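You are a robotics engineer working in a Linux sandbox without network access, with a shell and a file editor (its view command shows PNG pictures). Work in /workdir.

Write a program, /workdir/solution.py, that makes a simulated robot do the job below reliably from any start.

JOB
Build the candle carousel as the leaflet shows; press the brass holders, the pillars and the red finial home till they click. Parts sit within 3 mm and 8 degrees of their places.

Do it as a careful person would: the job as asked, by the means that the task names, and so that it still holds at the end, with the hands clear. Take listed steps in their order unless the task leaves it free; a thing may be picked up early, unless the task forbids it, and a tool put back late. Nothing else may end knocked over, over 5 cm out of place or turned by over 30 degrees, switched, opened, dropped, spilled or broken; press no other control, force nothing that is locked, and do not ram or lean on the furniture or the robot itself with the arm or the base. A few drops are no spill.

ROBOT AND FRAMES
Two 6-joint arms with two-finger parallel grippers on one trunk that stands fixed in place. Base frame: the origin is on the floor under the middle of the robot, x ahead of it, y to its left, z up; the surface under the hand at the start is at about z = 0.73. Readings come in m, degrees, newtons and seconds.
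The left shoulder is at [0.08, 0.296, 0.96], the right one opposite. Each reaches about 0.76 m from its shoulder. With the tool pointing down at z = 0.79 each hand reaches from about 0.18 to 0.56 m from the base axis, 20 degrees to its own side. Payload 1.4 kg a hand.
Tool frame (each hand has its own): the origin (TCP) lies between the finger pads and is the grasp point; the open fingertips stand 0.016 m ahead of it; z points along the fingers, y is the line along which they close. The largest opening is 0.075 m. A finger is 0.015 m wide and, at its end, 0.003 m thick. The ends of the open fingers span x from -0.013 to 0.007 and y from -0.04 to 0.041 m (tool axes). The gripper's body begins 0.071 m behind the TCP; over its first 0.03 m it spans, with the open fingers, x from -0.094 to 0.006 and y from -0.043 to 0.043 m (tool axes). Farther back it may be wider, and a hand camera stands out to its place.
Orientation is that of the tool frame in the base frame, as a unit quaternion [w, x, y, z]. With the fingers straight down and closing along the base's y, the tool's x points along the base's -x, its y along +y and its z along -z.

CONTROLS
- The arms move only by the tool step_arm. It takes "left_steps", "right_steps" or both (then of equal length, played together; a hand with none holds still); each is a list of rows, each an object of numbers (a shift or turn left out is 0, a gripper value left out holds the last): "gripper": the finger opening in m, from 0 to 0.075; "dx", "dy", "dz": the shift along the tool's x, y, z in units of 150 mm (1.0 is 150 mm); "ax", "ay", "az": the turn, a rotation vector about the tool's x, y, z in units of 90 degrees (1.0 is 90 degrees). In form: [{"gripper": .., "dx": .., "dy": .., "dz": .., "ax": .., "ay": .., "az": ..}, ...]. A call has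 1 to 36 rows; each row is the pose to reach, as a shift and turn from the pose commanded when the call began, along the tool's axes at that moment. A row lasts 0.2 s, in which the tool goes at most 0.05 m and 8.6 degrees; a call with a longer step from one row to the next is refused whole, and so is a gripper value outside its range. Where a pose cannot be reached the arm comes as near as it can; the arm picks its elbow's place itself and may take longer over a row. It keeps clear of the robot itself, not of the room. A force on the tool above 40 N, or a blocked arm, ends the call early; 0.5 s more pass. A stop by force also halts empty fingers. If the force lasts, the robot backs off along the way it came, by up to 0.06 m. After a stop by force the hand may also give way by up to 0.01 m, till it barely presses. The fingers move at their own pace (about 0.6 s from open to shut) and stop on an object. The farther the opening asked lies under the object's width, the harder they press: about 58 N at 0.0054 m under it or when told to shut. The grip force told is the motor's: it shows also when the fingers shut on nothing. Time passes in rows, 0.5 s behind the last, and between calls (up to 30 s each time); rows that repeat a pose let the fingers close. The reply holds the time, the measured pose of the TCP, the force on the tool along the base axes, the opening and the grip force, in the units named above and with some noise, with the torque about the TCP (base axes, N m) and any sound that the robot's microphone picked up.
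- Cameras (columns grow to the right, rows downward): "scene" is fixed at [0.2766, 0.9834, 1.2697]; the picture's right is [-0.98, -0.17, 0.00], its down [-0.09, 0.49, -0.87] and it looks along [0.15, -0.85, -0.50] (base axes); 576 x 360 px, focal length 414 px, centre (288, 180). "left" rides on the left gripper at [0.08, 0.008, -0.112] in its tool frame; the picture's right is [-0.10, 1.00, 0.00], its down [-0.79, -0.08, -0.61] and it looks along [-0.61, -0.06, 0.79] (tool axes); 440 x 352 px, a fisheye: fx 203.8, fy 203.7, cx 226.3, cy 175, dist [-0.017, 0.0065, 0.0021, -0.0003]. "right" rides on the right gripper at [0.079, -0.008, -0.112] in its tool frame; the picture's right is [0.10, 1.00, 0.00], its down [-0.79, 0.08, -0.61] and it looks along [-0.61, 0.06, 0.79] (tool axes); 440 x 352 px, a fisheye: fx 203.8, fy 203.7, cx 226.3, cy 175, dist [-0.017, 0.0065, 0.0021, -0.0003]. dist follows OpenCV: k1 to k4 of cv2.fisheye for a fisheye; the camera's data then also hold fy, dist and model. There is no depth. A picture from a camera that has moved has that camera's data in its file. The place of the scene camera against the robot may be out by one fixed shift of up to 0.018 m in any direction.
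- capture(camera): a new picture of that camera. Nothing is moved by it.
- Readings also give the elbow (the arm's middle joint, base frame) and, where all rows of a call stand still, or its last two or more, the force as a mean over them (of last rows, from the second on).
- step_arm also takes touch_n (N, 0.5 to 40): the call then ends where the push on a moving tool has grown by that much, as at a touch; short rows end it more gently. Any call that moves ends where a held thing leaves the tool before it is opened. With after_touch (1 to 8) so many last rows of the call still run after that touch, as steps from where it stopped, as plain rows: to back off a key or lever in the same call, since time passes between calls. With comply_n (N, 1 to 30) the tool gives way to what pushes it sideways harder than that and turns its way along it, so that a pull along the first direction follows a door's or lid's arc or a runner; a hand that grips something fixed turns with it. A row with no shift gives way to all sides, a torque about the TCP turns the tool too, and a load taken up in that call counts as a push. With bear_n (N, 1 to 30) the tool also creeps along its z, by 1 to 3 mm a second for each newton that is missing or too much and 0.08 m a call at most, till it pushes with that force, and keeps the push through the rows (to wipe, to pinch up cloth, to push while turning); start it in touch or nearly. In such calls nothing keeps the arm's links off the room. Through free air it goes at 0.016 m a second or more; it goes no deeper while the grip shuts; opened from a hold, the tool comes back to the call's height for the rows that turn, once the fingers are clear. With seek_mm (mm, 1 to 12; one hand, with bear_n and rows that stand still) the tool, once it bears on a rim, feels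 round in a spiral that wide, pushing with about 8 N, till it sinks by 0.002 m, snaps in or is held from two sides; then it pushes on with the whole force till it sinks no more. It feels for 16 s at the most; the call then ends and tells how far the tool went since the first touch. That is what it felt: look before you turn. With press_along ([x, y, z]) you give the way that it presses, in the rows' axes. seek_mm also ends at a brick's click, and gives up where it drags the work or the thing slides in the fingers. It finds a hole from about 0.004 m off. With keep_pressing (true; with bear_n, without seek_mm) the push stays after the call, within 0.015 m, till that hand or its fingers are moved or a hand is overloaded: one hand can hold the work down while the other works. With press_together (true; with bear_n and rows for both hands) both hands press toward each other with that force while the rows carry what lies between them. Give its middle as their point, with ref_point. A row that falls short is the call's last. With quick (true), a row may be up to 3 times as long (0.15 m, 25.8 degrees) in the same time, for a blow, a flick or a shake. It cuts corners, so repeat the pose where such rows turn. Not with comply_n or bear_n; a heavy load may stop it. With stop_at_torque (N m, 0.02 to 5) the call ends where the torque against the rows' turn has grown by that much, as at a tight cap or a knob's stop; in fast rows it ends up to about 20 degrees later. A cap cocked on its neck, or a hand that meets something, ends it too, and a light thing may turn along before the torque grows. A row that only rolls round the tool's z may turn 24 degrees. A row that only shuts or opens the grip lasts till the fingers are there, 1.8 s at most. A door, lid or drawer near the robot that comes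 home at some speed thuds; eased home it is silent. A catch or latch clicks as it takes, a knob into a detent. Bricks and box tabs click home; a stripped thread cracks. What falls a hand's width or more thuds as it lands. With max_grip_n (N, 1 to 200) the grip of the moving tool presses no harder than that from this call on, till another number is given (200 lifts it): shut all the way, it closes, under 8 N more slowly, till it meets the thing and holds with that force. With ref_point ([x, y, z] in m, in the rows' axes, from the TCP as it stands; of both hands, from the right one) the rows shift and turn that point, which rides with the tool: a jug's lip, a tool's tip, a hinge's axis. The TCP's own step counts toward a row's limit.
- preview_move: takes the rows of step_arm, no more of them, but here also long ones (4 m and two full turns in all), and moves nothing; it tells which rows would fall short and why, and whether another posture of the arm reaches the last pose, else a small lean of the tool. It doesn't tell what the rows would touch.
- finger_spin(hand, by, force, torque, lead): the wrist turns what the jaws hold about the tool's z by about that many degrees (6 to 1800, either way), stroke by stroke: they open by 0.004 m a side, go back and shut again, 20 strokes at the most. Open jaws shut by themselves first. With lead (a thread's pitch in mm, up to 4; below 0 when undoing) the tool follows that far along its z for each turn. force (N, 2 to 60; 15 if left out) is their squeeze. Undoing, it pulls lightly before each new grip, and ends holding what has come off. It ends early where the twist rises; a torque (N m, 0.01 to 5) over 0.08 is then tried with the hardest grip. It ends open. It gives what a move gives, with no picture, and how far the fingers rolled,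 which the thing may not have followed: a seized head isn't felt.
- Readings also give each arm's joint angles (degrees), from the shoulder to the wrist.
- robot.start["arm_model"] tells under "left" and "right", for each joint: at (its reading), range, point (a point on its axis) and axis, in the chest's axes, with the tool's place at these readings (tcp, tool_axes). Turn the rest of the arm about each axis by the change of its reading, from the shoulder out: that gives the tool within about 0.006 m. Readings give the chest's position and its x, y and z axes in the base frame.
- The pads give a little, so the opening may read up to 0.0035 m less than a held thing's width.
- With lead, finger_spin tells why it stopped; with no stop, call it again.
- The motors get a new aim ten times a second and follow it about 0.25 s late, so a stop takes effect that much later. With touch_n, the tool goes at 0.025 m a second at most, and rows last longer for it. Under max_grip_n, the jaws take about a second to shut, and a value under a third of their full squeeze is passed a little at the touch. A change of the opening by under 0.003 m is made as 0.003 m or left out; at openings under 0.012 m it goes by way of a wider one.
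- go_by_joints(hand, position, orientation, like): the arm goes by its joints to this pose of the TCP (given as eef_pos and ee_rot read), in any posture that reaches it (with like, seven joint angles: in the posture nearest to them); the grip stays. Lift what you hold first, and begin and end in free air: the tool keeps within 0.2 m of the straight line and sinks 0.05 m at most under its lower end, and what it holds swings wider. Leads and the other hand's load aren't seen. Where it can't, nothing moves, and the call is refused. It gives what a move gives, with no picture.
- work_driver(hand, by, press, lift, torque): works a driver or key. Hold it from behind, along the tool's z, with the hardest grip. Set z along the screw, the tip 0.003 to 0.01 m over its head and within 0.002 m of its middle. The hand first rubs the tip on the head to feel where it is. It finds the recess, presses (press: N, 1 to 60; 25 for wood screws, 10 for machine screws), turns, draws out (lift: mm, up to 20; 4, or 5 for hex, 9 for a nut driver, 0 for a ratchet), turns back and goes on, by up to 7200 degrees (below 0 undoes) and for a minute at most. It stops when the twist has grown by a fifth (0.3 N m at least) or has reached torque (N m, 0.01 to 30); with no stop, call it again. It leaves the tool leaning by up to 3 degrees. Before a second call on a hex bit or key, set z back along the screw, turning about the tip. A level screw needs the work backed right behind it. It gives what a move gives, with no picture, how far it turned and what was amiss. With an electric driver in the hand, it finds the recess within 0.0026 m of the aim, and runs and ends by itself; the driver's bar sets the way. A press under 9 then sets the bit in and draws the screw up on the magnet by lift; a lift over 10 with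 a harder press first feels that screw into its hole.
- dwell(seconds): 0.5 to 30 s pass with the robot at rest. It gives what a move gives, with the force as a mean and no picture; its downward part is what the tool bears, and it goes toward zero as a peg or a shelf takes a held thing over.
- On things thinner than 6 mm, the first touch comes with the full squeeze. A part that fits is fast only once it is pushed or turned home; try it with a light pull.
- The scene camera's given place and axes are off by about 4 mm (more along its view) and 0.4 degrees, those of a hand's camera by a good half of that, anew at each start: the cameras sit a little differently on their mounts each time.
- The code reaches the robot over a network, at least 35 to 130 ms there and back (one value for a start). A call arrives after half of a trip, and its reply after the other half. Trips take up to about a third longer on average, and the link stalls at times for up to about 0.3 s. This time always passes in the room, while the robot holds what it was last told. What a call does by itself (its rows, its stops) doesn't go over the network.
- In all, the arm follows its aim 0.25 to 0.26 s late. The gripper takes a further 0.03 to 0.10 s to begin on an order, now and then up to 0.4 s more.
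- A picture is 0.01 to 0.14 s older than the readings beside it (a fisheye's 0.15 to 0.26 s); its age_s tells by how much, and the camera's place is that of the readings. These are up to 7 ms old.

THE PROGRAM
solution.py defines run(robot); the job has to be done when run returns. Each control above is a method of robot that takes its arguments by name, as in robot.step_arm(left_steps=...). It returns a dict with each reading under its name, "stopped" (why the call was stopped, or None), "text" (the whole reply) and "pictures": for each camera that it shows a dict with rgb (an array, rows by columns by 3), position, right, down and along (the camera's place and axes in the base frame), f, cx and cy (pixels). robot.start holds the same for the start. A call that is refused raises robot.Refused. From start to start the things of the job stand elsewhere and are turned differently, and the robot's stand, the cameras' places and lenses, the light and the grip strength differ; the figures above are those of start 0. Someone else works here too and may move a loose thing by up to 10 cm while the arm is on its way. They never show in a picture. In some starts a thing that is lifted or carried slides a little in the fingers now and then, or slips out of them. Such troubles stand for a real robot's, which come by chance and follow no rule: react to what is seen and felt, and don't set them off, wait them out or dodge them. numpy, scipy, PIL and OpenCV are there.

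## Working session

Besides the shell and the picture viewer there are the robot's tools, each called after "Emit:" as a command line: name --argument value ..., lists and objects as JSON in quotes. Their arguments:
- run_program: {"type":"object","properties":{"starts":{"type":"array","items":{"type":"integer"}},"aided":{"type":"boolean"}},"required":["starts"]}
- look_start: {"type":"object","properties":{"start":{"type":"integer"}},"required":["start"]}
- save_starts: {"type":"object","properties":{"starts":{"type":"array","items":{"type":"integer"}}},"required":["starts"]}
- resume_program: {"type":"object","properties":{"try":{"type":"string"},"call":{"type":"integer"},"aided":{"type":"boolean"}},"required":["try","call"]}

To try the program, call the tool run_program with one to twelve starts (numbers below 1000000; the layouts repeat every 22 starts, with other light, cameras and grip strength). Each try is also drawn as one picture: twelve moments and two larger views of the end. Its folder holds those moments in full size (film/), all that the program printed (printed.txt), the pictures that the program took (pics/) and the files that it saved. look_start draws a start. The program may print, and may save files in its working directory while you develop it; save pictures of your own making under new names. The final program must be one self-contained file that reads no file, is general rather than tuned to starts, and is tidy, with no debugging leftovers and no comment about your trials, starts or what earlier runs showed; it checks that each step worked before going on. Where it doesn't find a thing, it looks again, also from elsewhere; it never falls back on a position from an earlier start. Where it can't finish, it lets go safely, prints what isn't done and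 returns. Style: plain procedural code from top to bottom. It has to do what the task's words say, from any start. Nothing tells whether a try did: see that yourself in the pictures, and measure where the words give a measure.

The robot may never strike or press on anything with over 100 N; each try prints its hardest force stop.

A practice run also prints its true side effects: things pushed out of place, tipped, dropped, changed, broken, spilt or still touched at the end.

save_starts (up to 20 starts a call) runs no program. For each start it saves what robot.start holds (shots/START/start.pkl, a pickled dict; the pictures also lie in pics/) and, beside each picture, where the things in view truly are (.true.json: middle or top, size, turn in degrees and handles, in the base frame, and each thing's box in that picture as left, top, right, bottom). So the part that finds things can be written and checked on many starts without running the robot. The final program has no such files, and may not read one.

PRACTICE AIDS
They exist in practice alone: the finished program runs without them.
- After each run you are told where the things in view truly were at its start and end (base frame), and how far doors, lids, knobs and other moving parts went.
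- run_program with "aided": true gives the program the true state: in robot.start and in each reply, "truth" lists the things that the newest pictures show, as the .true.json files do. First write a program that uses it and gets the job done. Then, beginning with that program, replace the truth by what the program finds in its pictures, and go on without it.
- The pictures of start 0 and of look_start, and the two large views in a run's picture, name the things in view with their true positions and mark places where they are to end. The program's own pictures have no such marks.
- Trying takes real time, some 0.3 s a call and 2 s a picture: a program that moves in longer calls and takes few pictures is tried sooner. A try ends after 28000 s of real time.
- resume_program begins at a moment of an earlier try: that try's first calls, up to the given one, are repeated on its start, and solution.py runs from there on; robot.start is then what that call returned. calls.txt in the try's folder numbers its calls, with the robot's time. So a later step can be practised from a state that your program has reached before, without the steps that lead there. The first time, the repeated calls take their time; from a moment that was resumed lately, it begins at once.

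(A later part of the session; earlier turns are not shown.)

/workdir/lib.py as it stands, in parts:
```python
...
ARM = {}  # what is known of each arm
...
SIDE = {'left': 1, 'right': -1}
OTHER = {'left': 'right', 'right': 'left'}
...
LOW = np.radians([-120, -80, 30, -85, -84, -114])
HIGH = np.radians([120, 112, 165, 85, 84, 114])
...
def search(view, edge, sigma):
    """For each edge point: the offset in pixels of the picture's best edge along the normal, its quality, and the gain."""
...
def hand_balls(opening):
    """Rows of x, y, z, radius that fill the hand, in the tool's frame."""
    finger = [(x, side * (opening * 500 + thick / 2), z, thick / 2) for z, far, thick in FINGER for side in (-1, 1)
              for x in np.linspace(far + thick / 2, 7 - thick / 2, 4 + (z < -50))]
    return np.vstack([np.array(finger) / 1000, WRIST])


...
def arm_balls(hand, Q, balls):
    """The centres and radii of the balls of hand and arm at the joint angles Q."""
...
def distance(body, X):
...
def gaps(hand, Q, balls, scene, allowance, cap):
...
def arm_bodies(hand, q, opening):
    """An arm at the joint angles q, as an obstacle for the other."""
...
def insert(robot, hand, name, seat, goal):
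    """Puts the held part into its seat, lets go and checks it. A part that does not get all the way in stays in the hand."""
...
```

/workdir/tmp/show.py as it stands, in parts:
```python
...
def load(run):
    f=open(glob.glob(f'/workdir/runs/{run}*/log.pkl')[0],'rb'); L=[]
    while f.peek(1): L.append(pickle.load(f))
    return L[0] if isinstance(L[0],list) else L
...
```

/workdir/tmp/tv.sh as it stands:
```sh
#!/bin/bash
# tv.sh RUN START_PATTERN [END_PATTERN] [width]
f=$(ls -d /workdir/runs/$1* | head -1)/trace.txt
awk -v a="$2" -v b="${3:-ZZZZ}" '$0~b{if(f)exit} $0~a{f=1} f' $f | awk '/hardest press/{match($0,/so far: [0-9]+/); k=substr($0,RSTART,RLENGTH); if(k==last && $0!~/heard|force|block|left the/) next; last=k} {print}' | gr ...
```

View /workdir/tmp/a.png

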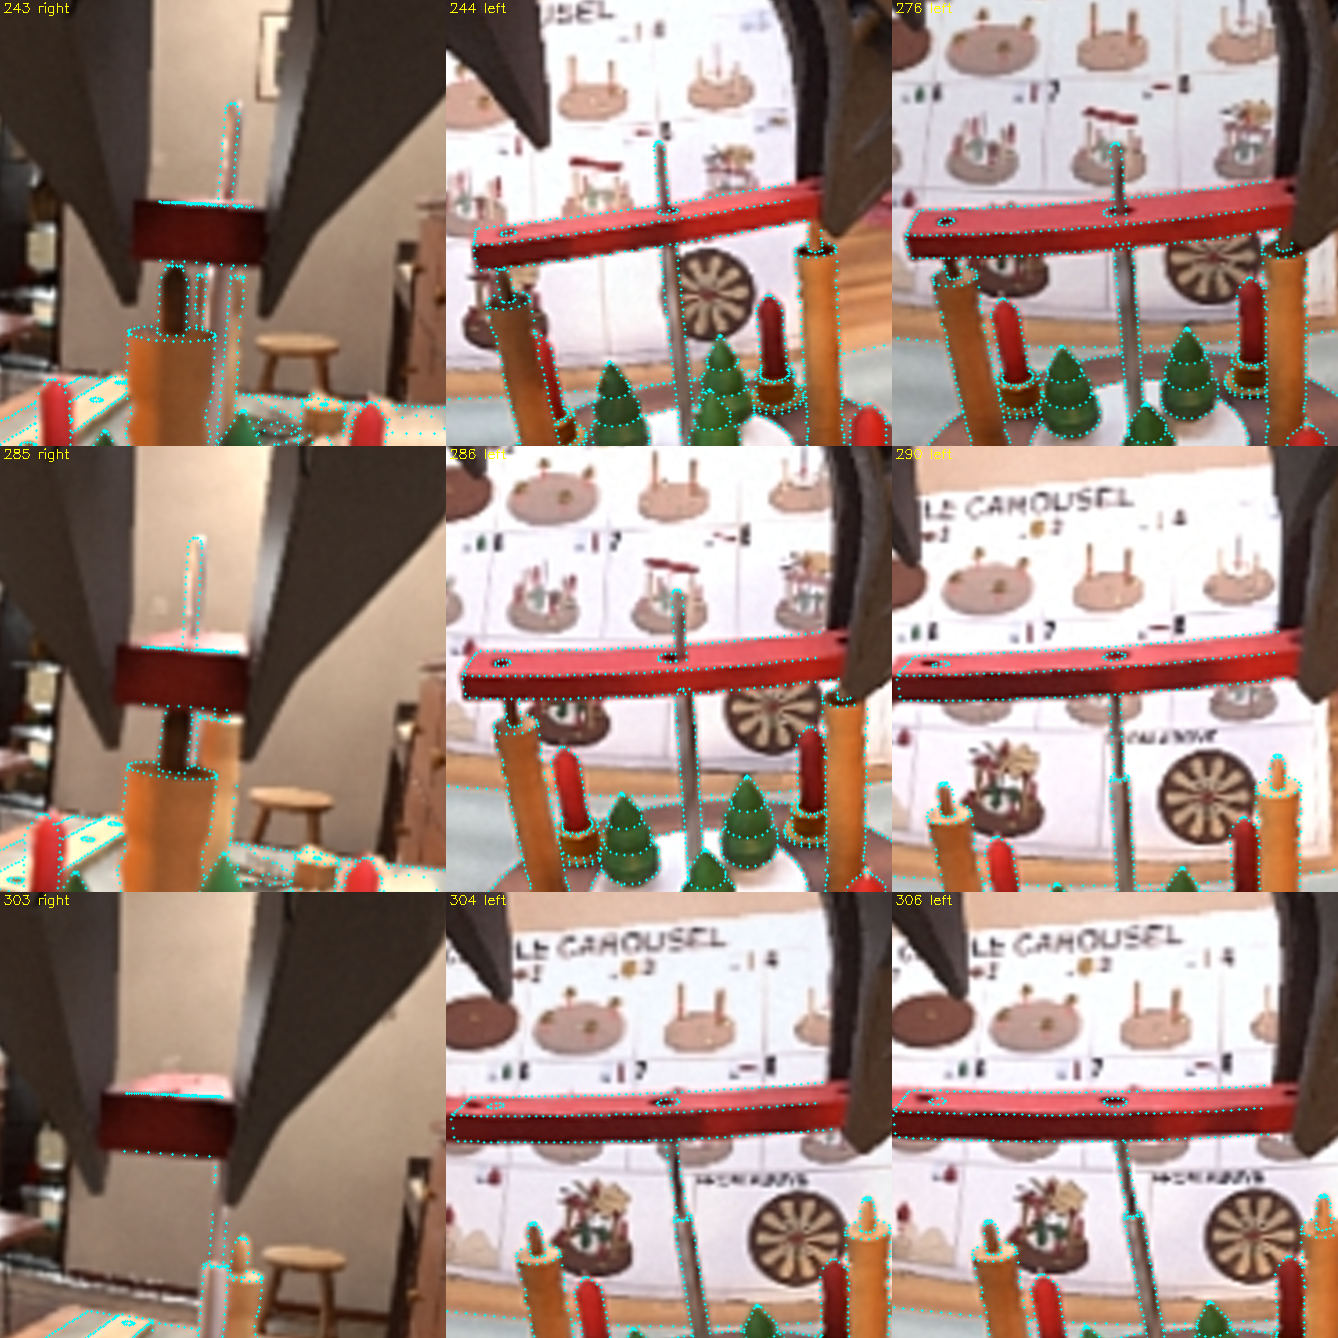

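```bash
cd /workdir && cat > tmp/lim.py <<'EOF'
import sys,pickle,glob; sys.path.insert(0,'/workdir')
import numpy as np
from lib import LOW,HIGH
np.set_printoptions(precision=1,suppress=True,linewidth=200)
for f in sorted(glob.glob('/workdir/runs/%s*/moves.pkl'%sys.argv[1])):
    M=pickle.load(open(f,'rb'))
    for m in M:
        Q=m['Q']; at=(Q<=LOW+1e-9)|(Q>=HIGH-1e-9)
        if at.any(): print(f.split('/')[-2],'%.0f'%m['t'],m['hand'],m['tags'][:3],m['load'],'joints',np.nonzero(at.any(0))[0],'rows',at.any(1).sum(),'/',len(Q),np.degrees(m['q0']),np.degrees(Q[-1]))
EOF
python tmp/lim.py 030 | cut -c1-220 | head -50
```

```text
030_start66 328 right ['drive', 'go', '<genexpr>'] [] joints [3] rows 10 / 36 [69.1 60.4 40.6 71.3 29.7 60.6] [  3.1  -1.6 104.1  80.9  -0.6  -2.7]
030_start66 1740 right ['drive', 'go', 'lay_down'] ['crossbar'] joints [3] rows 2 / 31 [ 23.6  57.9  64.6  37.9   9.8 -70.9] [ 53.2  65.4  49.5  72.9  -2.5 -65. ]
030_start69 1737 right ['drive', 'glide', 'enter'] ['crossbar'] joints [2] rows 36 / 36 [ 33.7  56.1  30.   53.6 -15.4 -57.9] [ 32.8  70.7  30.   65.1 -17.5 -58.9]
030_start69 1738 right ['drive', 'glide', 'enter'] ['crossbar'] joints [2] rows 1 / 1 [ 32.9  70.   28.2  63.3 -16.7 -58.3] [ 32.8  70.8  30.   65.2 -17.6 -58.9]
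030_start69 1742 right ['nudge', 'settle', 'aim'] ['crossbar'] joints [2] rows 4 / 4 [ 32.9  70.   28.2  63.3 -16.7 -58.3] [ 32.9  55.1  30.   55.5 -19.5 -52. ]
030_start69 1743 right ['nudge', 'settle', 'aim'] ['crossbar'] joints [2] rows 3 / 3 [ 32.9  59.8  22.3  60.1 -18.6 -53. ] [ 32.9  64.2  30.   55.  -18.4 -51.9]
030_start69 1744 right ['nudge', 'settle', 'aim'] ['crossbar'] joints [2] rows 3 / 3 [ 33.   66.1  24.1  59.8 -18.3 -52.6] [ 33.   58.8  30.   55.  -18.7 -49.3]
030_start69 1746 right ['nudge', 'settle', 'aim'] ['crossbar'] joints [2] rows 3 / 3 [ 33.1  63.   26.4  58.1 -18.6 -49.8] [ 33.1  58.   30.   53.2 -18.7 -47.1]
030_start69 1747 right ['nudge', 'settle', 'aim'] ['crossbar'] joints [2] rows 3 / 3 [ 33.   60.8  28.7  55.4 -18.7 -48. ] [ 33.   60.4  30.   55.  -18.7 -46.6]
030_start69 1748 right ['nudge', 'settle', 'aim'] ['crossbar'] joints [2] rows 3 / 3 [ 33.   61.   28.6  55.4 -18.7 -47.3] [ 33.   60.6  30.   55.3 -18.8 -45.5]
030_start69 1752 right ['push', 'enter', 'insert'] ['crossbar'] joints [2] rows 15 / 16 [ 33.   60.9  29.6  55.4 -18.7 -46.5] [ 33.   63.5  30.   56.5 -18.2 -46.5]
030_start69 1764 right ['drive', 'glide', 'enter'] ['crossbar'] joints [2] rows 36 / 36 [ 33.   62.1  29.4  57.3 -18.1 -46.5] [ 33.1  66.   30.   74.6 -18.1 -46.5]
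030_start69 1764 right ['drive', 'glide', 'enter'] ['crossbar'] joints [2] rows 1 / 1 [ 33.   67.9  27.5  72.1 -18.2 -46.6] [ 33.1  65.9  30.   74.7 -18.1 -46.5]
030_start69 1770 right ['drive', 'glide', 'enter'] ['crossbar'] joints [2] rows 36 / 36 [ 33.   67.9  27.5  72.1 -18.2 -46.6] [ 36.2  65.9  30.   64.9  -8.1 -58. ]
030_start69 1773 right ['grip', 'command', 'drive'] ['crossbar'] joints [2] rows 5 / 5 [ 34.3  73.2  27.5  76.9 -14.  -50.5] [ 34.3  72.8  30.   76.8 -14.  -50.5]
030_start75 1757 right ['drive', 'glide', 'enter'] ['crossbar'] joints [2] rows 1 / 36 [ 34.5  48.3  52.2  43.2 -45.9 -44.1] [ 33.2  61.2  30.   62.5 -52.  -55.5]
030_start75 1765 right ['drive', 'glide', 'enter'] ['crossbar'] joints [2] rows 36 / 36 [ 33.5  59.6  31.4  60.8 -50.5 -54.6] [ 32.8  70.5  30.   81.8 -56.2 -70.3]
030_start75 1791 right ['drive', 'glide', 'enter'] ['crossbar'] joints [2] rows 27 / 36 [ 33.5  60.5  33.8  59.  -52.7 -48.8] [ 33.8  74.8  30.   78.6 -54.7 -63.9]
030_start75 1793 right ['drive', 'glide', 'enter'] ['crossbar'] joints [2] rows 8 / 8 [ 33.3  73.2  29.6  75.8 -57.4 -62.5] [ 34.   75.3  30.   80.8 -54.3 -68.7]
030_start75 1805 right ['drive', 'glide', 'enter'] ['crossbar'] joints [2 3] rows 36 / 36 [ 33.3  73.2  29.5  77.5 -57.6 -67.8] [ 33.3  70.7  30.   85.  -57.6 -67.8]
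030_start75 1807 right ['drive', 'glide', 'enter'] ['crossbar'] joints [2 3] rows 5 / 5 [ 33.   72.3  31.3  84.  -58.4 -67.8] [ 33.3  69.9  30.   85.  -57.6 -67.8]
030_start75 1814 right ['drive', 'glide', 'enter'] ['crossbar'] joints [2] rows 4 / 36 [ 33.   72.2  28.7  84.1 -58.3 -67.9] [ 35.   54.2  46.8  57.6 -48.7 -48.8]
030_start77 1406 left ['drive', 'go', '<genexpr>'] [] joints [3] rows 5 / 36 [  3.5   1.3 101.9  81.2  -1.   -6.3] [-58.2 -12.  134.3  30.6 -55.3 -49.4]
030_start77 1661 left ['drive', 'go', '<genexpr>'] [] joints [3] rows 3 / 36 [  4.3   0.9 103.4  79.8  -0.2  -5.7] [-73.7 -15.2 134.6  50.5 -65.2 -74.4]
030_start78 1101 left ['relax', 'push', 'lower'] ['candle'] joints [2] rows 2 / 3 [-20.4  70.5  29.   62.5   0.9   3.6] [-20.4  69.1  30.   62.5   0.9   3.6]
030_start78 1106 left ['push', 'lower', 'insert'] ['candle'] joints [2] rows 9 / 9 [-20.5  70.2  28.5  63.    0.9   3.6] [-20.5  74.4  30.   63.7   0.8   3.6]
030_start78 1107 left ['relax', 'push', 'lower'] ['candle'] joints [2] rows 3 / 3 [-20.4  70.7  28.8  62.7   0.9   3.6] [-20.4  69.3  30.   62.7   0.9   3.6]
030_start78 1130 left ['drive', 'go', 'approach'] [] joints [2] rows 1 / 25 [-20.   63.6  34.5  65.6   1.    3.9] [-54.1  49.2  69.7  40.3  -2.7  -4.3]
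030_start81 1638 right ['drive', 'go', 'approach'] [] joints [3] rows 1 / 26 [ 54.3  65.6  38.7  80.7  14.9 -67.2] [25.3 48.8 56.5 71.  -7.8 30.8]
030_start82 646 left ['drive', 'go', '<genexpr>'] [] joints [3] rows 1 / 31 [-24.1  -7.4 109.8  78.3  -1.3  -4.4] [ 14.8  12.4 121.6  41.5  54.   86.9]
030_start82 1402 left ['nudge', 'settle', 'aim'] ['candle'] joints [2] rows 3 / 3 [-23.   68.2  23.   71.9 -12.1 -29. ] [-23.   72.3  30.   75.  -12.1 -26.9]
030_start82 1403 left ['push', 'enter', 'insert'] ['candle'] joints [2] rows 16 / 16 [-23.1  76.1  17.6  76.5 -11.8 -27.9] [-23.1  79.4  30.   76.6 -11.6 -28. ]
030_start82 1406 left ['relax', 'push', 'enter'] ['candle'] joints [2] rows 3 / 3 [-23.2  75.7  18.   75.9 -11.9 -27.9] [-23.2  74.1  30.   76.1 -11.9 -27.9]
030_start82 1410 left ['grip', 'let_go', 'leave'] ['candle'] joints [2] rows 5 / 5 [-23.2  70.7  28.8  70.  -11.9 -27.8] [-23.2  70.   30.   70.3 -11.9 -27.8]
030_start82 1412 left ['drive', 'glide', 'let_go'] [] joints [2] rows 5 / 8 [-23.3  70.4  33.2  69.4 -11.9 -27.9] [-24.8  65.5  30.   78.7 -13.  -29.8]
030_start82 2018 right ['drive', 'glide', 'enter'] ['crossbar'] joints [2] rows 1 / 20 [ 34.2  53.1  42.1  55.3 -45.3 -54.3] [ 33.1  60.4  30.   65.3 -49.4 -60.8]
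030_start82 2040 right ['drive', 'glide', 'enter'] ['crossbar'] joints [2] rows 27 / 30 [ 33.6  61.1  31.8  63.6 -46.4 -59.9] [ 33.7  68.9  30.   78.1 -46.4 -59.9]
030_start82 2045 right ['drive', 'glide', 'enter'] ['crossbar'] joints [2] rows 3 / 21 [ 33.7  67.4  30.6  77.  -46.4 -60. ] [ 34.6  56.2  30.   60.8 -48.1 -55.5]
030_start82 2050 right ['nudge', 'settle', 'aim'] ['crossbar'] joints [2] rows 3 / 3 [ 34.2  58.7  29.9  63.6 -46.8 -57.2] [ 34.2  58.7  30.   63.  -47.  -57.2]
030_start82 2090 right ['drive', 'glide', 'enter'] ['crossbar'] joints [2] rows 6 / 13 [ 32.4  63.4  36.5  51.3 -53.4 -74.4] [ 32.6  66.2  30.   59.  -53.4 -74.4]
030_start82 2097 right ['drive', 'glide', 'enter'] ['crossbar'] joints [2] rows 32 / 36 [ 32.5  64.3  31.6  57.1 -53.6 -74.5] [ 37.5  66.6  30.   75.5 -33.4 -56.6]
030_start82 2100 right ['drive', 'glide', 'enter'] ['crossbar'] joints [2] rows 13 / 13 [ 36.6  63.6  28.7  64.6 -37.  -59.3] [ 39.1  65.1  30.   78.6 -27.1 -51.3]
030_start82 2105 right ['nudge', 'settle', 'aim'] ['crossbar'] joints [2] rows 3 / 3 [ 38.1  63.   27.6  68.  -29.4 -53.7] [ 38.1  55.4  30.   67.9 -17.  -48.5]
030_start82 2131 right ['drive', 'glide', 'enter'] ['crossbar'] joints [2] rows 31 / 35 [ 40.1  55.1  32.1  61.2 -15.8 -46.2] [ 38.6  67.   30.   74.  -22.2 -38.3]
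030_start82 2136 right ['nudge', 'settle', 'aim'] ['crossbar'] joints [2] rows 2 / 3 [ 39.   65.5  31.5  72.9 -21.1 -39.1] [ 39.   65.2  30.   66.9 -26.3 -32.4]
030_start82 2137 right ['nudge', 'settle', 'aim'] ['crossbar'] joints [2] rows 3 / 3 [ 39.1  65.6  27.   70.3 -24.8 -33.8] [ 39.1  65.2  30.   64.1 -27.1 -28.7]
030_start82 2138 right ['nudge', 'settle', 'aim'] ['crossbar'] joints [2] rows 3 / 3 [ 39.1  65.7  27.4  67.7 -25.9 -30.1] [ 39.1  61.2  30.   60.9 -26.5 -25.6]
030_start82 2157 right ['drive', 'glide', 'enter'] ['crossbar'] joints [2] rows 22 / 36 [ 39.3  60.6  35.5  56.5 -27.5 -22.4] [ 40.5  73.6  30.   73.7 -23.2 -25.7]
030_start82 2161 right ['drive', 'glide', 'enter'] ['crossbar'] joints [2 3] rows 31 / 31 [ 40.   66.4  26.6  65.9 -27.1 -24.7] [ 47.7  74.7  30.   85.    6.9 -37.4]
030_start82 2167 right ['nudge', 'settle', 'aim'] ['crossbar'] joints [2] rows 3 / 3 [ 45.5  66.6  23.9  69.1  -7.6 -33.1] [ 45.5  71.3  30.   66.5  -9.6 -34.4]
```

```bash
cd /workdir && for s in 66 69 70 71 74 75 77 78 81 82 85 87; do echo "=== $s $(tail -1 runs/030_start$s/printed.txt)"; grep -n "LOST\|no plan\|where is\|MISSED\|put away\|hold changed\|no way\|REFUSED\|refused\|BASE\|leant\|blocked\|left the tool\|thud\|other arm\|force" runs/030_start$s/trace.txt | grep -v "hardest press" | tr -s ' ' | cut -d: -f2- | cut -c1-120 | awk '{k=$2 $3 $4 $5 $6; if(k!=last) print; last=k}' | head -14; done
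```

```text
=== 66 seated 17 of 17; robot time 2339 cpu 342 wall 3558
1118/145 !! left None ['left hand out of reach, approached as far as the arm can: row 5 (row 5: the arm would meet the o
1119/146 preview [-22. 13. 136. 28. 10. 86.] 30 left hand would fall short: row 5, 6 (row 5: the arm would meet the othe
1173/147 !! left None ['the left forearm leant on something, up to 12 N'] F [-0.8 3.2 3.4]
1494/197 !! left None ['left hand out of reach, approached as far as the arm can: row 5 (row 5: the arm would meet the o
1599/213 preview [-32. 18. 112. 22. -12. -18.] 27 left hand would fall short: row 3, 4, 5, 6 (row 3: the arm would meet 
1599/213 no way for left [0.42 0.11 0.86] leeway 52 gaps [-10.86 21.82]
1599/213 preview [-32. 18. 112. 22. -12. -18.] 27 left hand would fall short: row 3, 4, 5, 6 (row 3: the arm would meet 
1599/213 no way for left [0.42 0.11 0.86] leeway 52 gaps [-10.86 21.82]
1599/213 preview [-32. 18. 112. 22. -12. -18.] 27 left hand would fall short: row 3, 4, 5, 6 (row 3: the arm would meet 
1599/213 no way for left [0.42 0.11 0.86] leeway 52 gaps [-10.86 21.82]
1599/213 preview [-32. 18. 112. 22. -12. -18.] 27 left hand would fall short: row 3, 4, 5, 6 (row 3: the arm would meet 
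1599/213 no way for left [0.42 0.11 0.86] leeway 52 gaps [-10.86 21.82]
1599/213 put away candle 3 True
1599/213 preview [-41. 34. 98. 12. -9. -9.] 19 left hand would fall short: row 3, 4, 5 (row 3: the arm would meet the ot
=== 69 seated 17 of 17; robot time 2245 cpu 316 wall 3442
1152/151 no way for left [ 0.38 -0.15 0.82] leeway 19 gaps [ 15.27 -59.97]
1152/151 preview [-57. 33. 111. -10. -12. -12.] 30 left hand would fall short: row 29, 30 (row 29: the arm would meet th
1152/151 no way for left [ 0.36 -0.12 0.81] leeway 54 gaps [15.27 18.85]
1366/175 preview [-59. 35. 105. -8. -27. -26.] 22 left hand would fall short: row 18, 19, 20, 21, 22 (row 18: the arm wo
1366/175 no way for left [ 0.39 -0.13 0.82] leeway 56 gaps [21.16 4.31]
1770/236 !! right stopped in row 22 (right hand): the held thing left the tool; the commanded pose is now the measured o
1773/238 put away crossbar False
1773/238 LOST crossbar [-114. -73. 20.] t37 h20
1931/261 where is fir 1
1955/263 LOST fir 1 [-30. 4. 33.] t0 h-73
2155/293 !! right None ['the right forearm leant on something, up to 4 N'] F [-1.3 0.2 2.1]
=== 70 seated 17 of 17; robot time 2325 cpu 347 wall 3642
 74/6 !! left stopped in row 11 (left hand): the held thing left the tool; the commanded pose is now the measured one ['
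 77/7 put away holder 2 False
 77/7 LOST holder 2 [-174. 375. 32.] t2 h138
 312/36 LOST holder 3 [-194. 216. -10.] t43 h-162
 499/60 no plan holder 3 [-208. 198. 6.] t106 h70
1168/157 no way for left [ 0.32 -0.13 0.82] leeway 21 gaps [ 36.38 -13.25]
1453/185 !! right None ['right hand out of reach, approached as far as the arm can: row 17 (row 17: the arm would meet t
1453/185 resume refused it found no way there; nothing moved
1605/212 no way for left [ 0.27 -0.07 0.83] leeway 36 gaps [ 7.08 -14.62]
1605/212 preview [-57. 38. 86. 53. -5. -84.] 28 left hand would fall short: row 24, 25, 26, 27, 28 (row 24: the arm woul
1616/213 !! left None ['left hand out of reach, approached as far as the arm can: row 1 (row 1: the arm would meet the o
1617/213 resume refused it found no way there; nothing moved
1626/214 !! left None ['left hand out of reach, approached as far as the arm can: row 7 (row 7: the arm would meet the o
1676/225 no way for left [ 0.27 -0.14 0.84] leeway 21 gaps [ 21.12 -24.98]
=== 71 seated 5 of 17; robot time 781 cpu 87 wall 1240
 425/55 LOST pillar 1 [ 25. -230. 3.] t0 h0
=== 74 seated 17 of 17; robot time 1626 cpu 205 wall 2508
=== 75 seated 17 of 17; robot time 2132 cpu 299 wall 3334
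 381/47 !! left stopped in row 12 (left hand): the held thing left the tool; the commanded pose is now the measured one 
 384/48 put away holder 3 False
 384/48 LOST holder 3 [-148. 38. 51.] t106 h-118
1026/140 no way for left [ 0.29 -0.15 0.84] leeway 13 gaps [ 18.18 -45.87]
1509/208 put away candle 3 True
1906/262 LOST fan [ 35. 271. -0.] t0 h114
=== 77 seated 17 of 17; robot time 2010 cpu 286 wall 3257
 303/39 !! left None ['left hand out of reach, approached as far as the arm can: row 10 (row 10: the arm would meet the 
 631/87 LOST turntable [ 86. -409. -13.] t1 h108
 780/105 !! right None ['right hand out of reach, approached as far as the arm can: row 23 (row 23: the arm would meet t
1294/180 no way for left [ 0.26 -0.14 0.84] leeway 35 gaps [22.34 -1.97]
1310/182 !! left None ['left hand out of reach, approached as far as the arm can: row 1 (row 1: the arm would meet the o
1990/310 !! right stopped in row 10 (right hand): the arm was blocked; the commanded pose is now the measured one ['hear
=== 78 seated 17 of 17; robot time 1654 cpu 208 wall 2606
 673/91 !! right None ['right hand out of reach, approached as far as the arm can: row 28 (row 28: the arm would meet th
 676/91 resume refused it found no way there; nothing moved
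1205/164 no way for left [ 0.37 -0.16 0.84] leeway 34 gaps [22.03 -7.33]
=== 81 seated 17 of 17; robot time 1712 cpu 228 wall 2615
1320/171 no way for left [ 0.37 -0.16 0.84] leeway 39 gaps [17.84 -9.16]
=== 82 seated 14 of 17; robot time 2765 cpu 528 wall 5862
 706/93 LOST fir 1 [-182. -235. -0.] t0 h-178
 775/100 !! left None ['left hand out of reach, approached as far as the arm can: row 7 (row 7: the arm would meet the o
 908/115 !! right None ['right hand out of reach, approached as far as the arm can: row 25 (row 25: the arm would meet t
 908/115 resume refused it found no way there; nothing moved
1651/232 no way for left [0.25 0.23 0.98] leeway 8 gaps [21.43 -7.37]
1673/232 !! left stopped in row 14 (left hand): the arm was blocked (arm near the other arm); the commanded pose is now 
2118/313 BASE share 0.27 -> 0.54 [ 6.2 -1.1 -0. -0. 0. -6.8]
2161/317 !! right None ['right hand out of reach, approached as far as the arm can: row 17 (row 17: the arm would meet t
2162/317 resume refused it found no way there; nothing moved
2170/319 !! right None ['right hand out of reach, approached as far as the arm can: row 1 (row 1: the arm would meet the
2171/319 resume refused it found no way there; nothing moved
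2188/321 !! right None ['right hand out of reach, approached as far as the arm can: row 20 (row 20: the arm would meet t
2189/321 resume refused it found no way there; nothing moved
2192/323 !! right None ['the right forearm leant on something, up to 4 N'] F [ 0.3 6.3 28.7]
=== 85 seated 17 of 17; robot time 2040 cpu 265 wall 3008
 148/14 !! left stopped in row 10 (left hand): the arm was blocked; the commanded pose is now the measured one ['stopped
 670/78 LOST pillar 0 [ 25. -165. 3.] t0 h0
1238/145 no way for right [ 0.45 -0.18 0.81] leeway 48 gaps [34.94 1.4 ]
1688/211 no way for left [0.49 0.09 0.8 ] leeway 17 gaps [33.05 3.47]
=== 87 seated 14 of 17; robot time 1738 cpu 301 wall 2592
 951/116 LOST fir 2 [-176. -396. -0.] t0 h131
 967/118 no way for right [ 0.29 -0.3 0.81] leeway 13 gaps [35.53 3.31]
1034/127 !! right None ['right hand out of reach, approached as far as the arm can: row 3 (row 3: the arm would meet the
1064/129 !! left None ['left hand out of reach, approached as far as the arm can: row 10 (row 10: the arm would meet the
1064/129 resume refused it found no way there; nothing moved
1436/183 MISSED crossbar 0.0
1438/183 LOST crossbar [ 118. -240. 13.] t1 h-179
1449/185 no plan crossbar [ 171. -228. -12.] t0 h-22
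1463/186 LOST crossbar [ 171. -228. -12.] t0 h-22
1474/188 no plan crossbar [ 171. -228. -13.] t0 h-7
1488/189 LOST crossbar [ 171. -228. -13.] t0 h-7
1497/191 no plan crossbar [ 171. -228. -13.] t0 h-30
1512/192 LOST crossbar [ 171. -228. -13.] t0 h-30
1523/194 no plan crossbar [ 171. -228. -12.] t0 h-24
```

```bash
cd /workdir && python - <<'EOF'
import pickle
s=pickle.load(open('shots/0/start.pkl','rb'))
m=s['arm_model']
for h in ('left','right'):
    print(h,[ (j.get('range')) for j in (m[h]['joints'] if isinstance(m[h],dict) and 'joints' in m[h] else m[h])])
EOF
grep -h "out of reach" runs/0[23]*/trace.txt | grep -v "other arm" | sed 's/.*as far as the arm can//' | sed 's/[0-9.]\+/N/g' | cut -c1-110 | sort | uniq -c | sort -rn | head; grep -h "preview" runs/0[23]*/trace.txt | grep -v "other arm" | tr -s ' ' | cut -c1-190 | tail -12
```

```text
      2 : row N (row N: the arm would meet the robot's body; short by N m and N degrees)"] F [ N -N  N]
      1 : row N (row N: the arm would meet the robot's body; short by N m and N degrees)"] F [-N -N  N]
      1 : row N (row N: the arm can't take that pose from this posture; short by N m and N degrees)"] F [-N  N  N ]
      1 : row N (row N: joint N at its end (N is at the shoulder); short by N m and N degrees)', 'stopped in row N (ri
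 428/63 preview [21. 6. 99. 85. -4. 7.] 21 left hand would fall short: row 21 (row 21: joint 4 at its end (1 is at the shoulder); short by 0.005 m and 0.0 degrees; no clear posture reaches t
 428/63 preview [21. 6. 99. 85. -4. 7.] 21 left hand would fall short: row 21 (row 21: joint 4 at its end (1 is at the shoulder); short by 0.005 m and 0.0 degrees; no clear posture reaches t
 413/65 preview [-21. 31. 58. 88. -10. -44.] 21 every row is in reach
 413/65 preview [-21. 31. 58. 88. -10. -44.] 21 every row is in reach
 413/65 preview [-21. 31. 58. 88. -10. -44.] 21 every row is in reach
 429/70 preview [-9. 42. 40. 89. -0. 10.] 24 every row is in reach
 429/70 preview [-9. 42. 40. 89. -0. 10.] 24 every row is in reach
 429/70 preview [-9. 42. 40. 89. -0. 10.] 24 every row is in reach
 440/74 preview [ -3. 34. 53. 87. -5. -12.] 21 every row is in reach
 440/74 preview [ -3. 34. 53. 87. -5. -12.] 13 every row is in reach
 440/74 preview [ -3. 34. 53. 87. -5. -12.] 13 every row is in reach
 708/101 preview [50. 57. 54. 28. 14. 11.] 30 right hand would fall short: row 16, 17, 18, 19, 20, 21, 22, 23, 24, 25, 26, 27, 28, 29, 30 (row 16: the arm is stretched; short by 0.074 m and Traceback (most recent call last):
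  File "<stdin>", line 5, in <module>
AttributeError: 'str' object has no attribute 'get'
```

```bash
cd /workdir && tmp/tv.sh 030_start66 "^1064\|^10[6-9][0-9]\|^11[0-9][0-9]" "^12[0-9][0-9]" 200 | head -5; awk -F/ '$1>=1085 && $1<=1180' runs/030_start66/trace.txt | grep -v "audit\|hardest" | tr -s ' ' | cut -c1-230; awk -F/ '$1>=1480 && $1<=1640' runs/030_start66/trace.txt | grep -v "audit\|hardest" | tr -s ' ' | cut -c1-200 | uniq | head -50
```

```text
1088/142 turned -120 miss [-2.4 1. -0.4 -0.3 0.8 0.1] F [-4.2 -0.1 0. ]
1094/143 hole at -4
1094/143 FIR fir 2 [16. 27. 27.] cost 1.4
1094/143 plan fir 2 [-176. -398. 0.] t0 h-139 cost 1.4 left lean 42/0 at [ 1. 2. 26.]
1112/145 at fir 2 share 0.49 cover -0.15 [ 0.3 0.3 -0.1 -0.4 0.1 -0. ] miss [ 3.76 1.16 -1.4 ]
1088/142 turned -120 miss [-2.4 1. -0.4 -0.3 0.8 0.1] F [-4.2 -0.1 0. ]
1094/143 look left fit 0.51 innov [ 0.5 1.7 -0.1 -0.2 -0. -0.1] base [ 0.2 1.1 -0.3]
1094/143 hole at -4
1094/143 FIR fir 2 [16. 27. 27.] cost 1.4
1094/143 plan fir 2 [-176. -398. 0.] t0 h-139 cost 1.4 left lean 42/0 at [ 1. 2. 26.]
1112/145 at fir 2 share 0.49 cover -0.15 [ 0.3 0.3 -0.1 -0.4 0.1 -0. ] miss [ 3.76 1.16 -1.4 ]
1118/145 !! left None ['left hand out of reach, approached as far as the arm can: row 5 (row 5: the arm would meet the other arm; short by 0.004 m and 0.0 degrees)'] F [-0.7 -0.9 -2.2]
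1119/146 examine fir 2 1 lead 0.44 t1:0.45+-0.01 t2:0.26+0.00 t1:0.24+0.00 t1:0.12+-0.10
1119/146 examine fir 2 1 lead 0.06 t60:0.49+0.00 t2:0.45+-0.02 t78:0.42+0.00 t144:0.35+0.00
1119/146 held fir 2 opening 24.1 share 0.46 moved [ 9. 0.6 -24. -1.9 59.8 -5.4] lean 102/4 at [-2. -2. 24.]
1119/146 carry fir 2 cost 3.8 to rest
1119/146 preview [-22. 13. 136. 28. 10. 86.] 30 left hand would fall short: row 5, 6 (row 5: the arm would meet the other arm; short by 0.01 m and 1.0 degrees; another posture of the arm reaches the last pose)
1136/147 examine fir 2 1 lead 0.27 t89:0.25+0.04 t88:0.24+0.05 t88:0.27+-0.04 t87:0.23+-0.08
1136/147 examine fir 2 1 lead 0.22 t29:0.63+0.05 t68:0.39+0.11 t34:0.37+0.10 t59:0.29+0.23
1173/147 !! left None ['the left forearm leant on something, up to 12 N'] F [-0.8 3.2 3.4]
1174/147 !! left None ['the left forearm leant on something, up to 12 N'] F [-1. 1.7 3.4]
1176/147 !! left None ['the left forearm leant on something, up to 12 N'] F [-1.5 1. 4.8]
1177/147 !! left None ['the left forearm leant on something, up to 11 N'] F [-1.1 -1.3 1.3]
1180/147 laid fir 2 [-155. 67. 30.] t90 h-103
1180/148 examine fir 2 1 lead 0.63 t100:0.71+0.70 t93:0.63+0.70 t89:0.24+0.47 t0:0.22+0.43
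1180/148 == call 640 fir
1180/148 hole at -4
1180/148 FIR fir 2 [16. 27. 27.] cost 2.7
1180/148 plan fir 2 [-156. 63. 17.] t100 h-101 cost 2.7 left lean 63/-0 at [-3. -0. 25.]
1494/197 !! left None ['left hand out of reach, approached as far as the arm can: row 5 (row 5: the arm would meet the other arm; short by 0.007 m and 3.0 degrees)'] F [ 2.5 -5. -0.2]
1496/197 plan candle 2 [-145. -290. 0.] t0 h0 cost 0.5 left lean 14/0 at [ 0. -0. 48.]
1500/198 examine candle 2 1 lead 1.18 t0:0.87+0.63
1504/199 at candle 2 share 0.82 cover 0.73 [ 0.1 -0.4 -0.2 0. -0. -0. ] miss [-0.39 1.41 -1.94]
1511/200 examine candle 2 1 lead 1.16 t1:0.87+0.58 t3:0.84+0.56 t8:0.73+0.67 t5:0.74+0.64
1511/200 held candle 2 opening 13.0 share 0.84 moved [-2.4 -0.5 0.9 0.5 -1.2 -0.1] lean 13/-0 at [-2. 0. 47.]
1511/200 carry candle 2 cost 0.5 to seat
1531/202 examine candle 2 2 lead 0.98 t3:0.82+0.32 t3:0.82+0.31 t4:0.67+0.33 t2:0.62+0.16
1531/202 measure 0.81 off [ 6.8 -5. 49.7] tilt [-2.8 -1. ] F [-2. 1. 0.] TT 
1537/204 measure 0.77 off [ 1.8 1. 22. ] tilt [ 0.2 -0.3] F [-0. -1. 2.] TT 
1540/204 aimed [-0.9 0.2] from 6.9
1545/204 pushed 4 N reads [-1.9 1.1 6.2] F [-1. -0. 1.]
1546/206 measure 0.71 off [-0.3 -0.2 6.1] tilt [1.4 0.9] F [-0. 1. 0.] TT 
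1551/206 pushed 3 N reads [-0. -0.2 0.4] F [-1. 0. 5.]
1552/208 measure 0.68 off [-0.5 0.5 1.8] tilt [2. 0.8] F [-0. 0. -1.] TT 
1558/210 SEATED? candle 2 click False share 0.84 off [-0.7 -0.1 0.1] tilt [-1.5 -0.9]
1558/210 == call 858 candle
1558/210 CANDLE candle 3 [-61. -61. 24.] cost 0.6
1558/210 plan candle 3 [-145. -350. 0.] t0 h0 cost 0.6 left lean 28/0 at [ 0. -0. 48.]
1587/211 examine candle 3 1 lead 1.20 t0:0.85+0.69
1593/212 at candle 3 share 0.86 cover 0.62 [ 0.1 -0.8 -0.3 0.1 0.3 -0. ] miss [-0.03 -1.81 -1.32]
1598/212 !! left None ['left hand out of reach, approached as far as the arm can: row 1 (row 1: the arm would meet the other arm; short by 0.023 m and 2.0 degrees)'] F [-0.5 1.7 -1. ]
1599/213 examine candle 3 1 lead 1.14 t1:0.83+0.63 t5:0.80+0.60 t0:0.63+0.71 t1:0.60+0.70
1599/213 held candle 3 opening 13.0 share 0.80 moved [-2.5 0.3 0.6 -0.6 -1.6 0.2] lean 27/0 at [-0. 0. 49.]
1599/213 carry candle 3 cost 0.5 to seat
1599/213 preview [-32. 18. 112. 22. -12. -18.] 27 left hand would fall short: row 3, 4, 5, 6 (row 3: the arm would meet the other arm; short by 0.007 m and 0.0 degrees; another posture of the arm reac
1599/213 preview [-32. 18. 112. 22. -12. -18.] 25 left hand would fall short: row 3, 4, 5 (row 3: the arm would meet the other arm; short by 0.008 m and 0.0 degrees; another posture of the arm reaches
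1599/213 preview [-32. 18. 112. 22. -12. -18.] 27 left hand would fall short: row 3, 4, 5, 6 (row 3: the arm would meet the other arm; short by 0.007 m and 0.0 degrees; another posture of the arm reac
1599/213 preview [-32. 18. 112. 22. -12. -18.] 25 left hand would fall short: row 3, 4, 5 (row 3: the arm would meet the other arm; short by 0.008 m and 0.0 degrees; another posture of the arm reaches
1599/213 no way for left [0.42 0.11 0.86] leeway 52 gaps [-10.86 21.82]
1599/213 carry candle 3 cost 0.5 to seat
1599/213 preview [-32. 18. 112. 22. -12. -18.] 27 left hand would fall short: row 3, 4, 5, 6 (row 3: the arm would meet the other arm; short by 0.007 m and 0.0 degrees; another posture of the arm reac
1599/213 preview [-32. 18. 112. 22. -12. -18.] 25 left hand would fall short: row 3, 4, 5 (row 3: the arm would meet the other arm; short by 0.008 m and 0.0 degrees; another posture of the arm reaches
1599/213 preview [-32. 18. 112. 22. -12. -18.] 27 left hand would fall short: row 3, 4, 5, 6 (row 3: the arm would meet the other arm; short by 0.007 m and 0.0 degrees; another posture of the arm reac
1599/213 preview [-32. 18. 112. 22. -12. -18.] 25 left hand would fall short: row 3, 4, 5 (row 3: the arm would meet the other arm; short by 0.008 m and 0.0 degrees; another posture of the arm reaches
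1599/213 no way for left [0.42 0.11 0.86] leeway 52 gaps [-10.86 21.82]
1599/213 carry candle 3 cost 0.5 to seat
1599/213 preview [-32. 18. 112. 22. -12. -18.] 27 left hand would fall short: row 3, 4, 5, 6 (row 3: the arm would meet the other arm; short by 0.007 m and 0.0 degrees; another posture of the arm reac
1599/213 preview [-32. 18. 112. 22. -12. -18.] 25 left hand would fall short: row 3, 4, 5 (row 3: the arm would meet the other arm; short by 0.008 m and 0.0 degrees; another posture of the arm reaches
1599/213 preview [-32. 18. 112. 22. -12. -18.] 27 left hand would fall short: row 3, 4, 5, 6 (row 3: the arm would meet the other arm; short by 0.007 m and 0.0 degrees; another posture of the arm reac
1599/213 preview [-32. 18. 112. 22. -12. -18.] 25 left hand would fall short: row 3, 4, 5 (row 3: the arm would meet the other arm; short by 0.008 m and 0.0 degrees; another posture of the arm reaches
1599/213 no way for left [0.42 0.11 0.86] leeway 52 gaps [-10.86 21.82]
1599/213 carry candle 3 cost 0.5 to seat
1599/213 preview [-32. 18. 112. 22. -12. -18.] 27 left hand would fall short: row 3, 4, 5, 6 (row 3: the arm would meet the other arm; short by 0.007 m and 0.0 degrees; another posture of the arm reac
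1599/213 preview [-32. 18. 112. 22. -12. -18.] 25 left hand would fall short: row 3, 4, 5 (row 3: the arm would meet the other arm; short by 0.008 m and 0.0 degrees; another posture of the arm reaches
1599/213 preview [-32. 18. 112. 22. -12. -18.] 27 left hand would fall short: row 3, 4, 5, 6 (row 3: the arm would meet the other arm; short by 0.007 m and 0.0 degrees; another posture of the arm reac
1599/213 preview [-32. 18. 112. 22. -12. -18.] 25 left hand would fall short: row 3, 4, 5 (row 3: the arm would meet the other arm; short by 0.008 m and 0.0 degrees; another posture of the arm reaches
1599/213 no way for left [0.42 0.11 0.86] leeway 52 gaps [-10.86 21.82]
1599/213 put away candle 3 True
1599/213 preview [-41. 34. 98. 12. -9. -9.] 19 left hand would fall short: row 3, 4, 5 (row 3: the arm would meet the other arm; short by 0.011 m and 0.0 degrees; another posture of the arm reaches thawk: warning: escape sequence `\|' treated as plain `|'
```

```bash
cd /workdir && python - <<'EOF'
import pickle
s=pickle.load(open('shots/0/start.pkl','rb'))
m=s['arm_model']
print(str(m['left'])[:1500])
EOF
cat > tmp/guard.py <<'EOF'
import sys,pickle,glob,re; sys.path.insert(0,'/workdir')
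from lib import *
np.set_printoptions(precision=0,suppress=True,linewidth=200)
for h in SIDE: ARM[h]=dict(error=np.zeros(20))
hits=[];ok=[]
for f in sorted(glob.glob('/workdir/runs/0[23]*/moves.pkl')):
    M=pickle.load(open(f,'rb')); tr=open(f.replace('moves.pkl','trace.txt')).read().splitlines()
    bad={(int(l.split('/')[0]),l.split('!! ')[1].split()[0]):l for l in tr if '!! ' in l and 'other arm' in l}
    last={}
    for m in M:
        h=m['hand']; o=OTHER[h]
        if o in last:
            sc=arm_bodies(o,last[o],.06); g=gaps(h,m['Q'],hand_balls(.05),sc,0,.1)*1000
            l=bad.get((int('%.0f'%m['t']),h))
            if l:
                r=re.search(r'\(row (\d+): the arm would meet the other arm; short by ([\d.]+)',l)
                if r:
                    i=min(int(r.group(1)),len(g))-1
                    X,rad=arm_balls(h,m['Q'][i],hand_balls(.05)); d=np.array([distance(b,X)-rad for b in sc]); a,b=np.unravel_index(d.argmin(),d.shape)
                    hits.append(g[i]); print(f.split('/')[-2],h,m['tags'][1],'gap %.0f before %.0f short %s'%(g[i],g[max(i-1,0)],r.group(2)),'body',a,'/',len(sc),'ball',b-len(X))
            else: ok.append(g.min())
        last[h]=m['q1']
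print(np.percentile(hits,[0,25,50,75,90,100])); print(np.sort(ok)[:60])
EOF
python tmp/guard.py
```

```text
{'at': [11.81, 7.26, 0.0, 95.57, 76.23, 89.49, 11.26], 'range': [[-148.0, 173.0], [-88.0, 118.0], [0.0, 0.0], [2.0, 175.0], [-88.0, 88.0], [2.0, 178.0], [-118.0, 118.0]], 'point': [[0.06, 0.3, -0.0409], [0.0796, 0.2959, 0.0], [0.0796, 0.2959, 0.0], [0.1122, 0.2891, 0.2619], [0.3591, 0.2375, 0.266], [0.3989, 0.2292, 0.1927], [0.3608, 0.2368, 0.1567]], 'axis': [[0.0, 0.0, -1.0], [0.2046, 0.9788, 0.0], [0.0, 0.0, 0.0], [0.2046, 0.9788, 0.0], [0.2046, 0.9788, 0.0], [0.9787, -0.2046, 0.0164], [-0.0143, 0.012, 0.9998]], 'slides': [False, False, False, False, False, False, False], 'tcp': [0.3187, 0.2357, 0.0251], 'tool_axes': [[-0.9999, 0.0096, -0.0144], [0.0098, 0.9999, -0.0118], [0.0143, -0.012, -0.9998]]}
026_start24 right settle gap -5 before -5 short 0.014 body 17 / 20 ball -18
026_start24 right enter gap 3 before 3 short 0.014 body 17 / 20 ball -18
026_start24 right enter gap 2 before 3 short 0.01 body 17 / 20 ball -1
026_start26 right enter gap 26 before 26 short 0.004 body 18 / 20 ball -49
026_start26 right enter gap 27 before 27 short 0.005 body 18 / 20 ball -49
026_start26 right enter gap 27 before 27 short 0.003 body 18 / 20 ball -49
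026_start26 right enter gap 28 before 28 short 0.01 body 18 / 20 ball -49
026_start26 right enter gap 26 before 26 short 0.007 body 18 / 20 ball -49
026_start26 right enter gap 28 before 28 short 0.006 body 18 / 20 ball -49
026_start26 right enter gap 27 before 27 short 0.007 body 18 / 20 ball -49
026_start26 right settle gap 34 before 24 short 0.018 body 18 / 20 ball -49
026_start26 right enter gap 26 before 27 short 0.004 body 18 / 20 ball -49
026_start30 right glide gap -31 before -29 short 0.003 body 18 / 20 ball -18
026_start30 right glide gap -33 before -30 short 0.006 body 18 / 20 ball -18
026_start35 left glide gap 40 before 40 short 0.007 body 17 / 20 ball -1
026_start35 left settle gap 36 before 36 short 0.007 body 17 / 20 ball -1
026_start35 left enter gap 30 before 30 short 0.009 body 17 / 20 ball -1
026_start35 left glide gap 43 before 44 short 0.004 body 18 / 20 ball -31
029_start48 left enter gap -5 before -2 short 0.012 body 18 / 20 ball -18
029_start53 left enter gap 39 before 39 short 0.006 body 4 / 20 ball -9
029_start60 left go gap 3 before 7 short 0.01 body 4 / 20 ball -9
029_start60 left go gap 6 before 8 short 0.003 body 4 / 20 ball -9
029_start60 left glide gap 0 before 2 short 0.005 body 5 / 20 ball -17
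029_start60 left go gap 5 before 5 short 0.007 body 5 / 20 ball -17
029_start60 left go gap 5 before 5 short 0.009 body 5 / 20 ball -17
029_start60 left go gap 5 before 5 short 0.009 body 5 / 20 ball -17
029_start60 left go gap 5 before 5 short 0.008 body 5 / 20 ball -17
029_start60 left go gap 4 before 4 short 0.008 body 5 / 20 ball -17
029_start60 left go gap 1 before 1 short 0.009 body 5 / 20 ball -17
029_start60 left go gap 4 before 4 short 0.008 body 5 / 20 ball -17
029_start60 left go gap 4 before 4 short 0.01 body 5 / 20 ball -17
029_start60 left go gap 5 before 5 short 0.005 body 5 / 20 ball -17
029_start60 left go gap 4 before 4 short 0.008 body 5 / 20 ball -17
029_start60 left go gap 4 before 4 short 0.008 body 5 / 20 ball -17
029_start60 left go gap 4 before 4 short 0.011 body 5 / 20 ball -17
029_start60 left go gap 4 before 4 short 0.008 body 5 / 20 ball -17
030_start66 left glide gap 0 before 7 short 0.004 body 18 / 20 ball -40
030_start66 left go gap 47 before 47 short 0.007 body 17 / 20 ball -18
030_start66 left glide gap 11 before 11 short 0.023 body 18 / 20 ball -42
030_start66 left glide gap 40 before 40 short 0.003 body 18 / 20 ball -17
030_start66 left enter gap 41 before 45 short 0.008 body 18 / 20 ball -17
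030_start66 left enter gap 45 before 47 short 0.005 body 18 / 20 ball -17
030_start66 left glide gap 46 before 46 short 0.004 body 18 / 20 ball -17
030_start66 left enter gap 41 before 38 short 0.006 body 18 / 20 ball -17
030_start66 left enter gap 46 before 37 short 0.007 body 18 / 20 ball -17
030_start66 left glide gap 48 before 49 short 0.005 body 17 / 20 ball -4
030_start66 left enter gap 38 before 42 short 0.012 body 18 / 20 ball -17
030_start66 left enter gap 44 before 46 short 0.007 body 18 / 20 ball -17
030_start66 left glide gap 47 before 47 short 0.005 body 18 / 20 ball -17
030_start66 left enter gap 47 before 47 short 0.003 body 18 / 20 ball -17
030_start70 right go gap 41 before 45 short 0.009 body 17 / 20 ball -104
030_start70 left glide gap 31 before 31 short 0.008 body 17 / 20 ball -1
030_start70 left glide gap 29 before 29 short 0.008 body 17 / 20 ball -1
030_start77 left glide gap 9 before 9 short 0.003 body 17 / 20 ball -18
030_start77 right go gap 65 before 67 short 0.006 body 17 / 20 ball -55
030_start77 left glide gap 15 before 15 short 0.006 body 17 / 20 ball -18
030_start78 right go gap 56 before 56 short 0.004 body 17 / 20 ball -112
030_start78 right go gap 58 before 60 short 0.005 body 17 / 20 ball -61
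030_start82 left glide gap 38 before 38 short 0.003 body 18 / 20 ball -35
030_start82 left enter gap 41 before 39 short 0.007 body 18 / 20 ball -20
030_start82 right go gap 49 before 53 short 0.004 body 17 / 20 ball -88
030_start82 right glide gap -23 before -22 short 0.004 body 18 / 20 ball -1
030_start82 right settle gap -15 before -15 short 0.012 body 17 / 20 ball -1
030_start82 right glide gap -21 before -20 short 0.003 body 17 / 20 ball -1
030_start82 right settle gap 15 before 4 short 0.015 body 18 / 20 ball -18
030_start82 right settle gap 10 before -2 short 0.037 body 18 / 20 ball -18
030_start82 right settle gap -3 before -3 short 0.007 body 18 / 20 ball -18
030_start82 right settle gap -3 before -3 short 0.004 body 18 / 20 ball -18
030_start82 right settle gap -3 before -3 short 0.006 body 18 / 20 ball -18
030_start82 right enter gap 6 before 6 short 0.026 body 18 / 20 ball -18
030_start82 right push gap -3 before -3 short 0.004 body 18 / 20 ball -18
030_start82 right glide gap 10 before 10 short 0.008 body 18 / 20 ball -18
030_start82 right glide gap 10 before 8 short 0.003 body 18 / 20 ball -18
030_start82 right glide gap -0 before -2 short 0.003 body 18 / 20 ball -18
030_start87 right glide gap 48 before 50 short 0.012 body 18 / 20 ball -34
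030_start87 left go gap 1 before 2 short 0.005 body 17 / 20 ball -18
[-33.   4.  13.  40.  47.  65.]
[-45. -41. -31. -30. -29. -29. -28. -28. -27. -27. -27. -26. -25. -24. -24. -24. -24. -24. -24. -24. -24. -24. -23. -23. -23. -23. -23. -23. -23. -22. -22. -22. -22. -22. -22. -22. -22. -22. -22.
 -22. -22. -22. -21. -21. -21. -21. -21. -21. -21. -21. -21. -21. -21. -20. -20. -20. -20. -20. -20. -20.]
```

```bash
cd /workdir && grep -H "leant\|blocked" runs/0[23]*/trace.txt | grep -v "start82" | tr -s ' ' | sed 's/runs.//; s/.trace.txt//' | cut -c1-210 | awk '{k=$1; sub(/:.*/,"",k); k=k $5 $6 $7 $8 $9; if(k!=last) print; last=k}' | tail -30; cat tmp/mv.py
```

```text
022_start6: 487/68 !! left None ["left joints allow a turn about the tool's z of: [20.0, -220.0]", 'the right wrist leant on something, up to 6 N'] F [-0.4 -0.5 1.1]
022_start6: 568/84 !! right None ["right joints allow a turn about the tool's z of: [100.0, -140.0]", 'the right wrist leant on something, up to 8 N'] F [-4.1 -1.5 -0.3]
026_start26: 448/64 !! left stopped (left hand): the arm was blocked (hand on the other arm); the commanded pose is now the measured one ['stopped (left hand): the arm was blocked (hand on the other arm); the c
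026_start41: 592/96 !! right stopped in row 9 (right hand): the arm was blocked; the commanded pose is now the measured one ['heard: snap', 'stopped in row 9 (right hand): the arm was blocked; the commanded pos
029_start44: 724/101 !! right stopped in row 33 (right hand): the arm was blocked (forearm on something outside); the commanded pose is now the measured one ['the right forearm leant on something, up to 33 N', 
029_start52:1762/234 !! left None ['the left forearm leant on something, up to 5 N'] F [ 2.2 -1.7 -0.1]
030_start66:1173/147 !! left None ['the left forearm leant on something, up to 12 N'] F [-0.8 3.2 3.4]
030_start69:2155/293 !! right None ['the right forearm leant on something, up to 4 N'] F [-1.3 0.2 2.1]
030_start77:1990/310 !! right stopped in row 10 (right hand): the arm was blocked; the commanded pose is now the measured one ['heard: snap', 'stopped in row 10 (right hand): the arm was blocked; the commanded 
030_start85: 148/14 !! left stopped in row 10 (left hand): the arm was blocked; the commanded pose is now the measured one ['stopped in row 10 (left hand): the arm was blocked; the commanded pose is now the mea
"mv.py RUN t0 t1 logidx name: moves in a time span"
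import sys,pickle,glob; sys.path.insert(0,'/workdir/tmp')
from show import *
run,t0,t1,idx=sys.argv[1],float(sys.argv[2]),float(sys.argv[3]),int(sys.argv[4])
L=load(run); M=pickle.load(open(glob.glob(f'/workdir/runs/{run}*/moves.pkl')[0],'rb')); restore(L[idx]); first=True
for m in M:
    if t0<=m['t']<=t1:
        h=m['hand']; off=ARM[h]['true']-ARM[h]['q']
        if first: print('q',D(m['q0']).round(1),'lag',D(m['lag']).round(2),'sag',D(m['sag']).round(2)); first=False
        big=m['Q'][np.abs(m['Q']-m['q0']).argmax(0),range(6)]
        print('%.0f'%m['t'],h[0],m['tags'][0][:5],m['tags'][1][:6],'aim',D(m['Q'][-1]-m['q0']).round(1),'peak' if m['tags'][0]=='nudge' else '',D(big-m['q0']).round(1) if m['tags'][0]=='nudge' else '','got',D(m['q1']-m['q0']).round(2),'mm',mm(change(forward(h,m['q0']+off),forward(h,m['q1']+off)))[:3].round(1),'F',m['F'].round(),'gap %.0f'%(1000*room(h,(m['q1']+off)[None],hand_balls(ARM[h]['opening']),obstacles(h))[0]))
```

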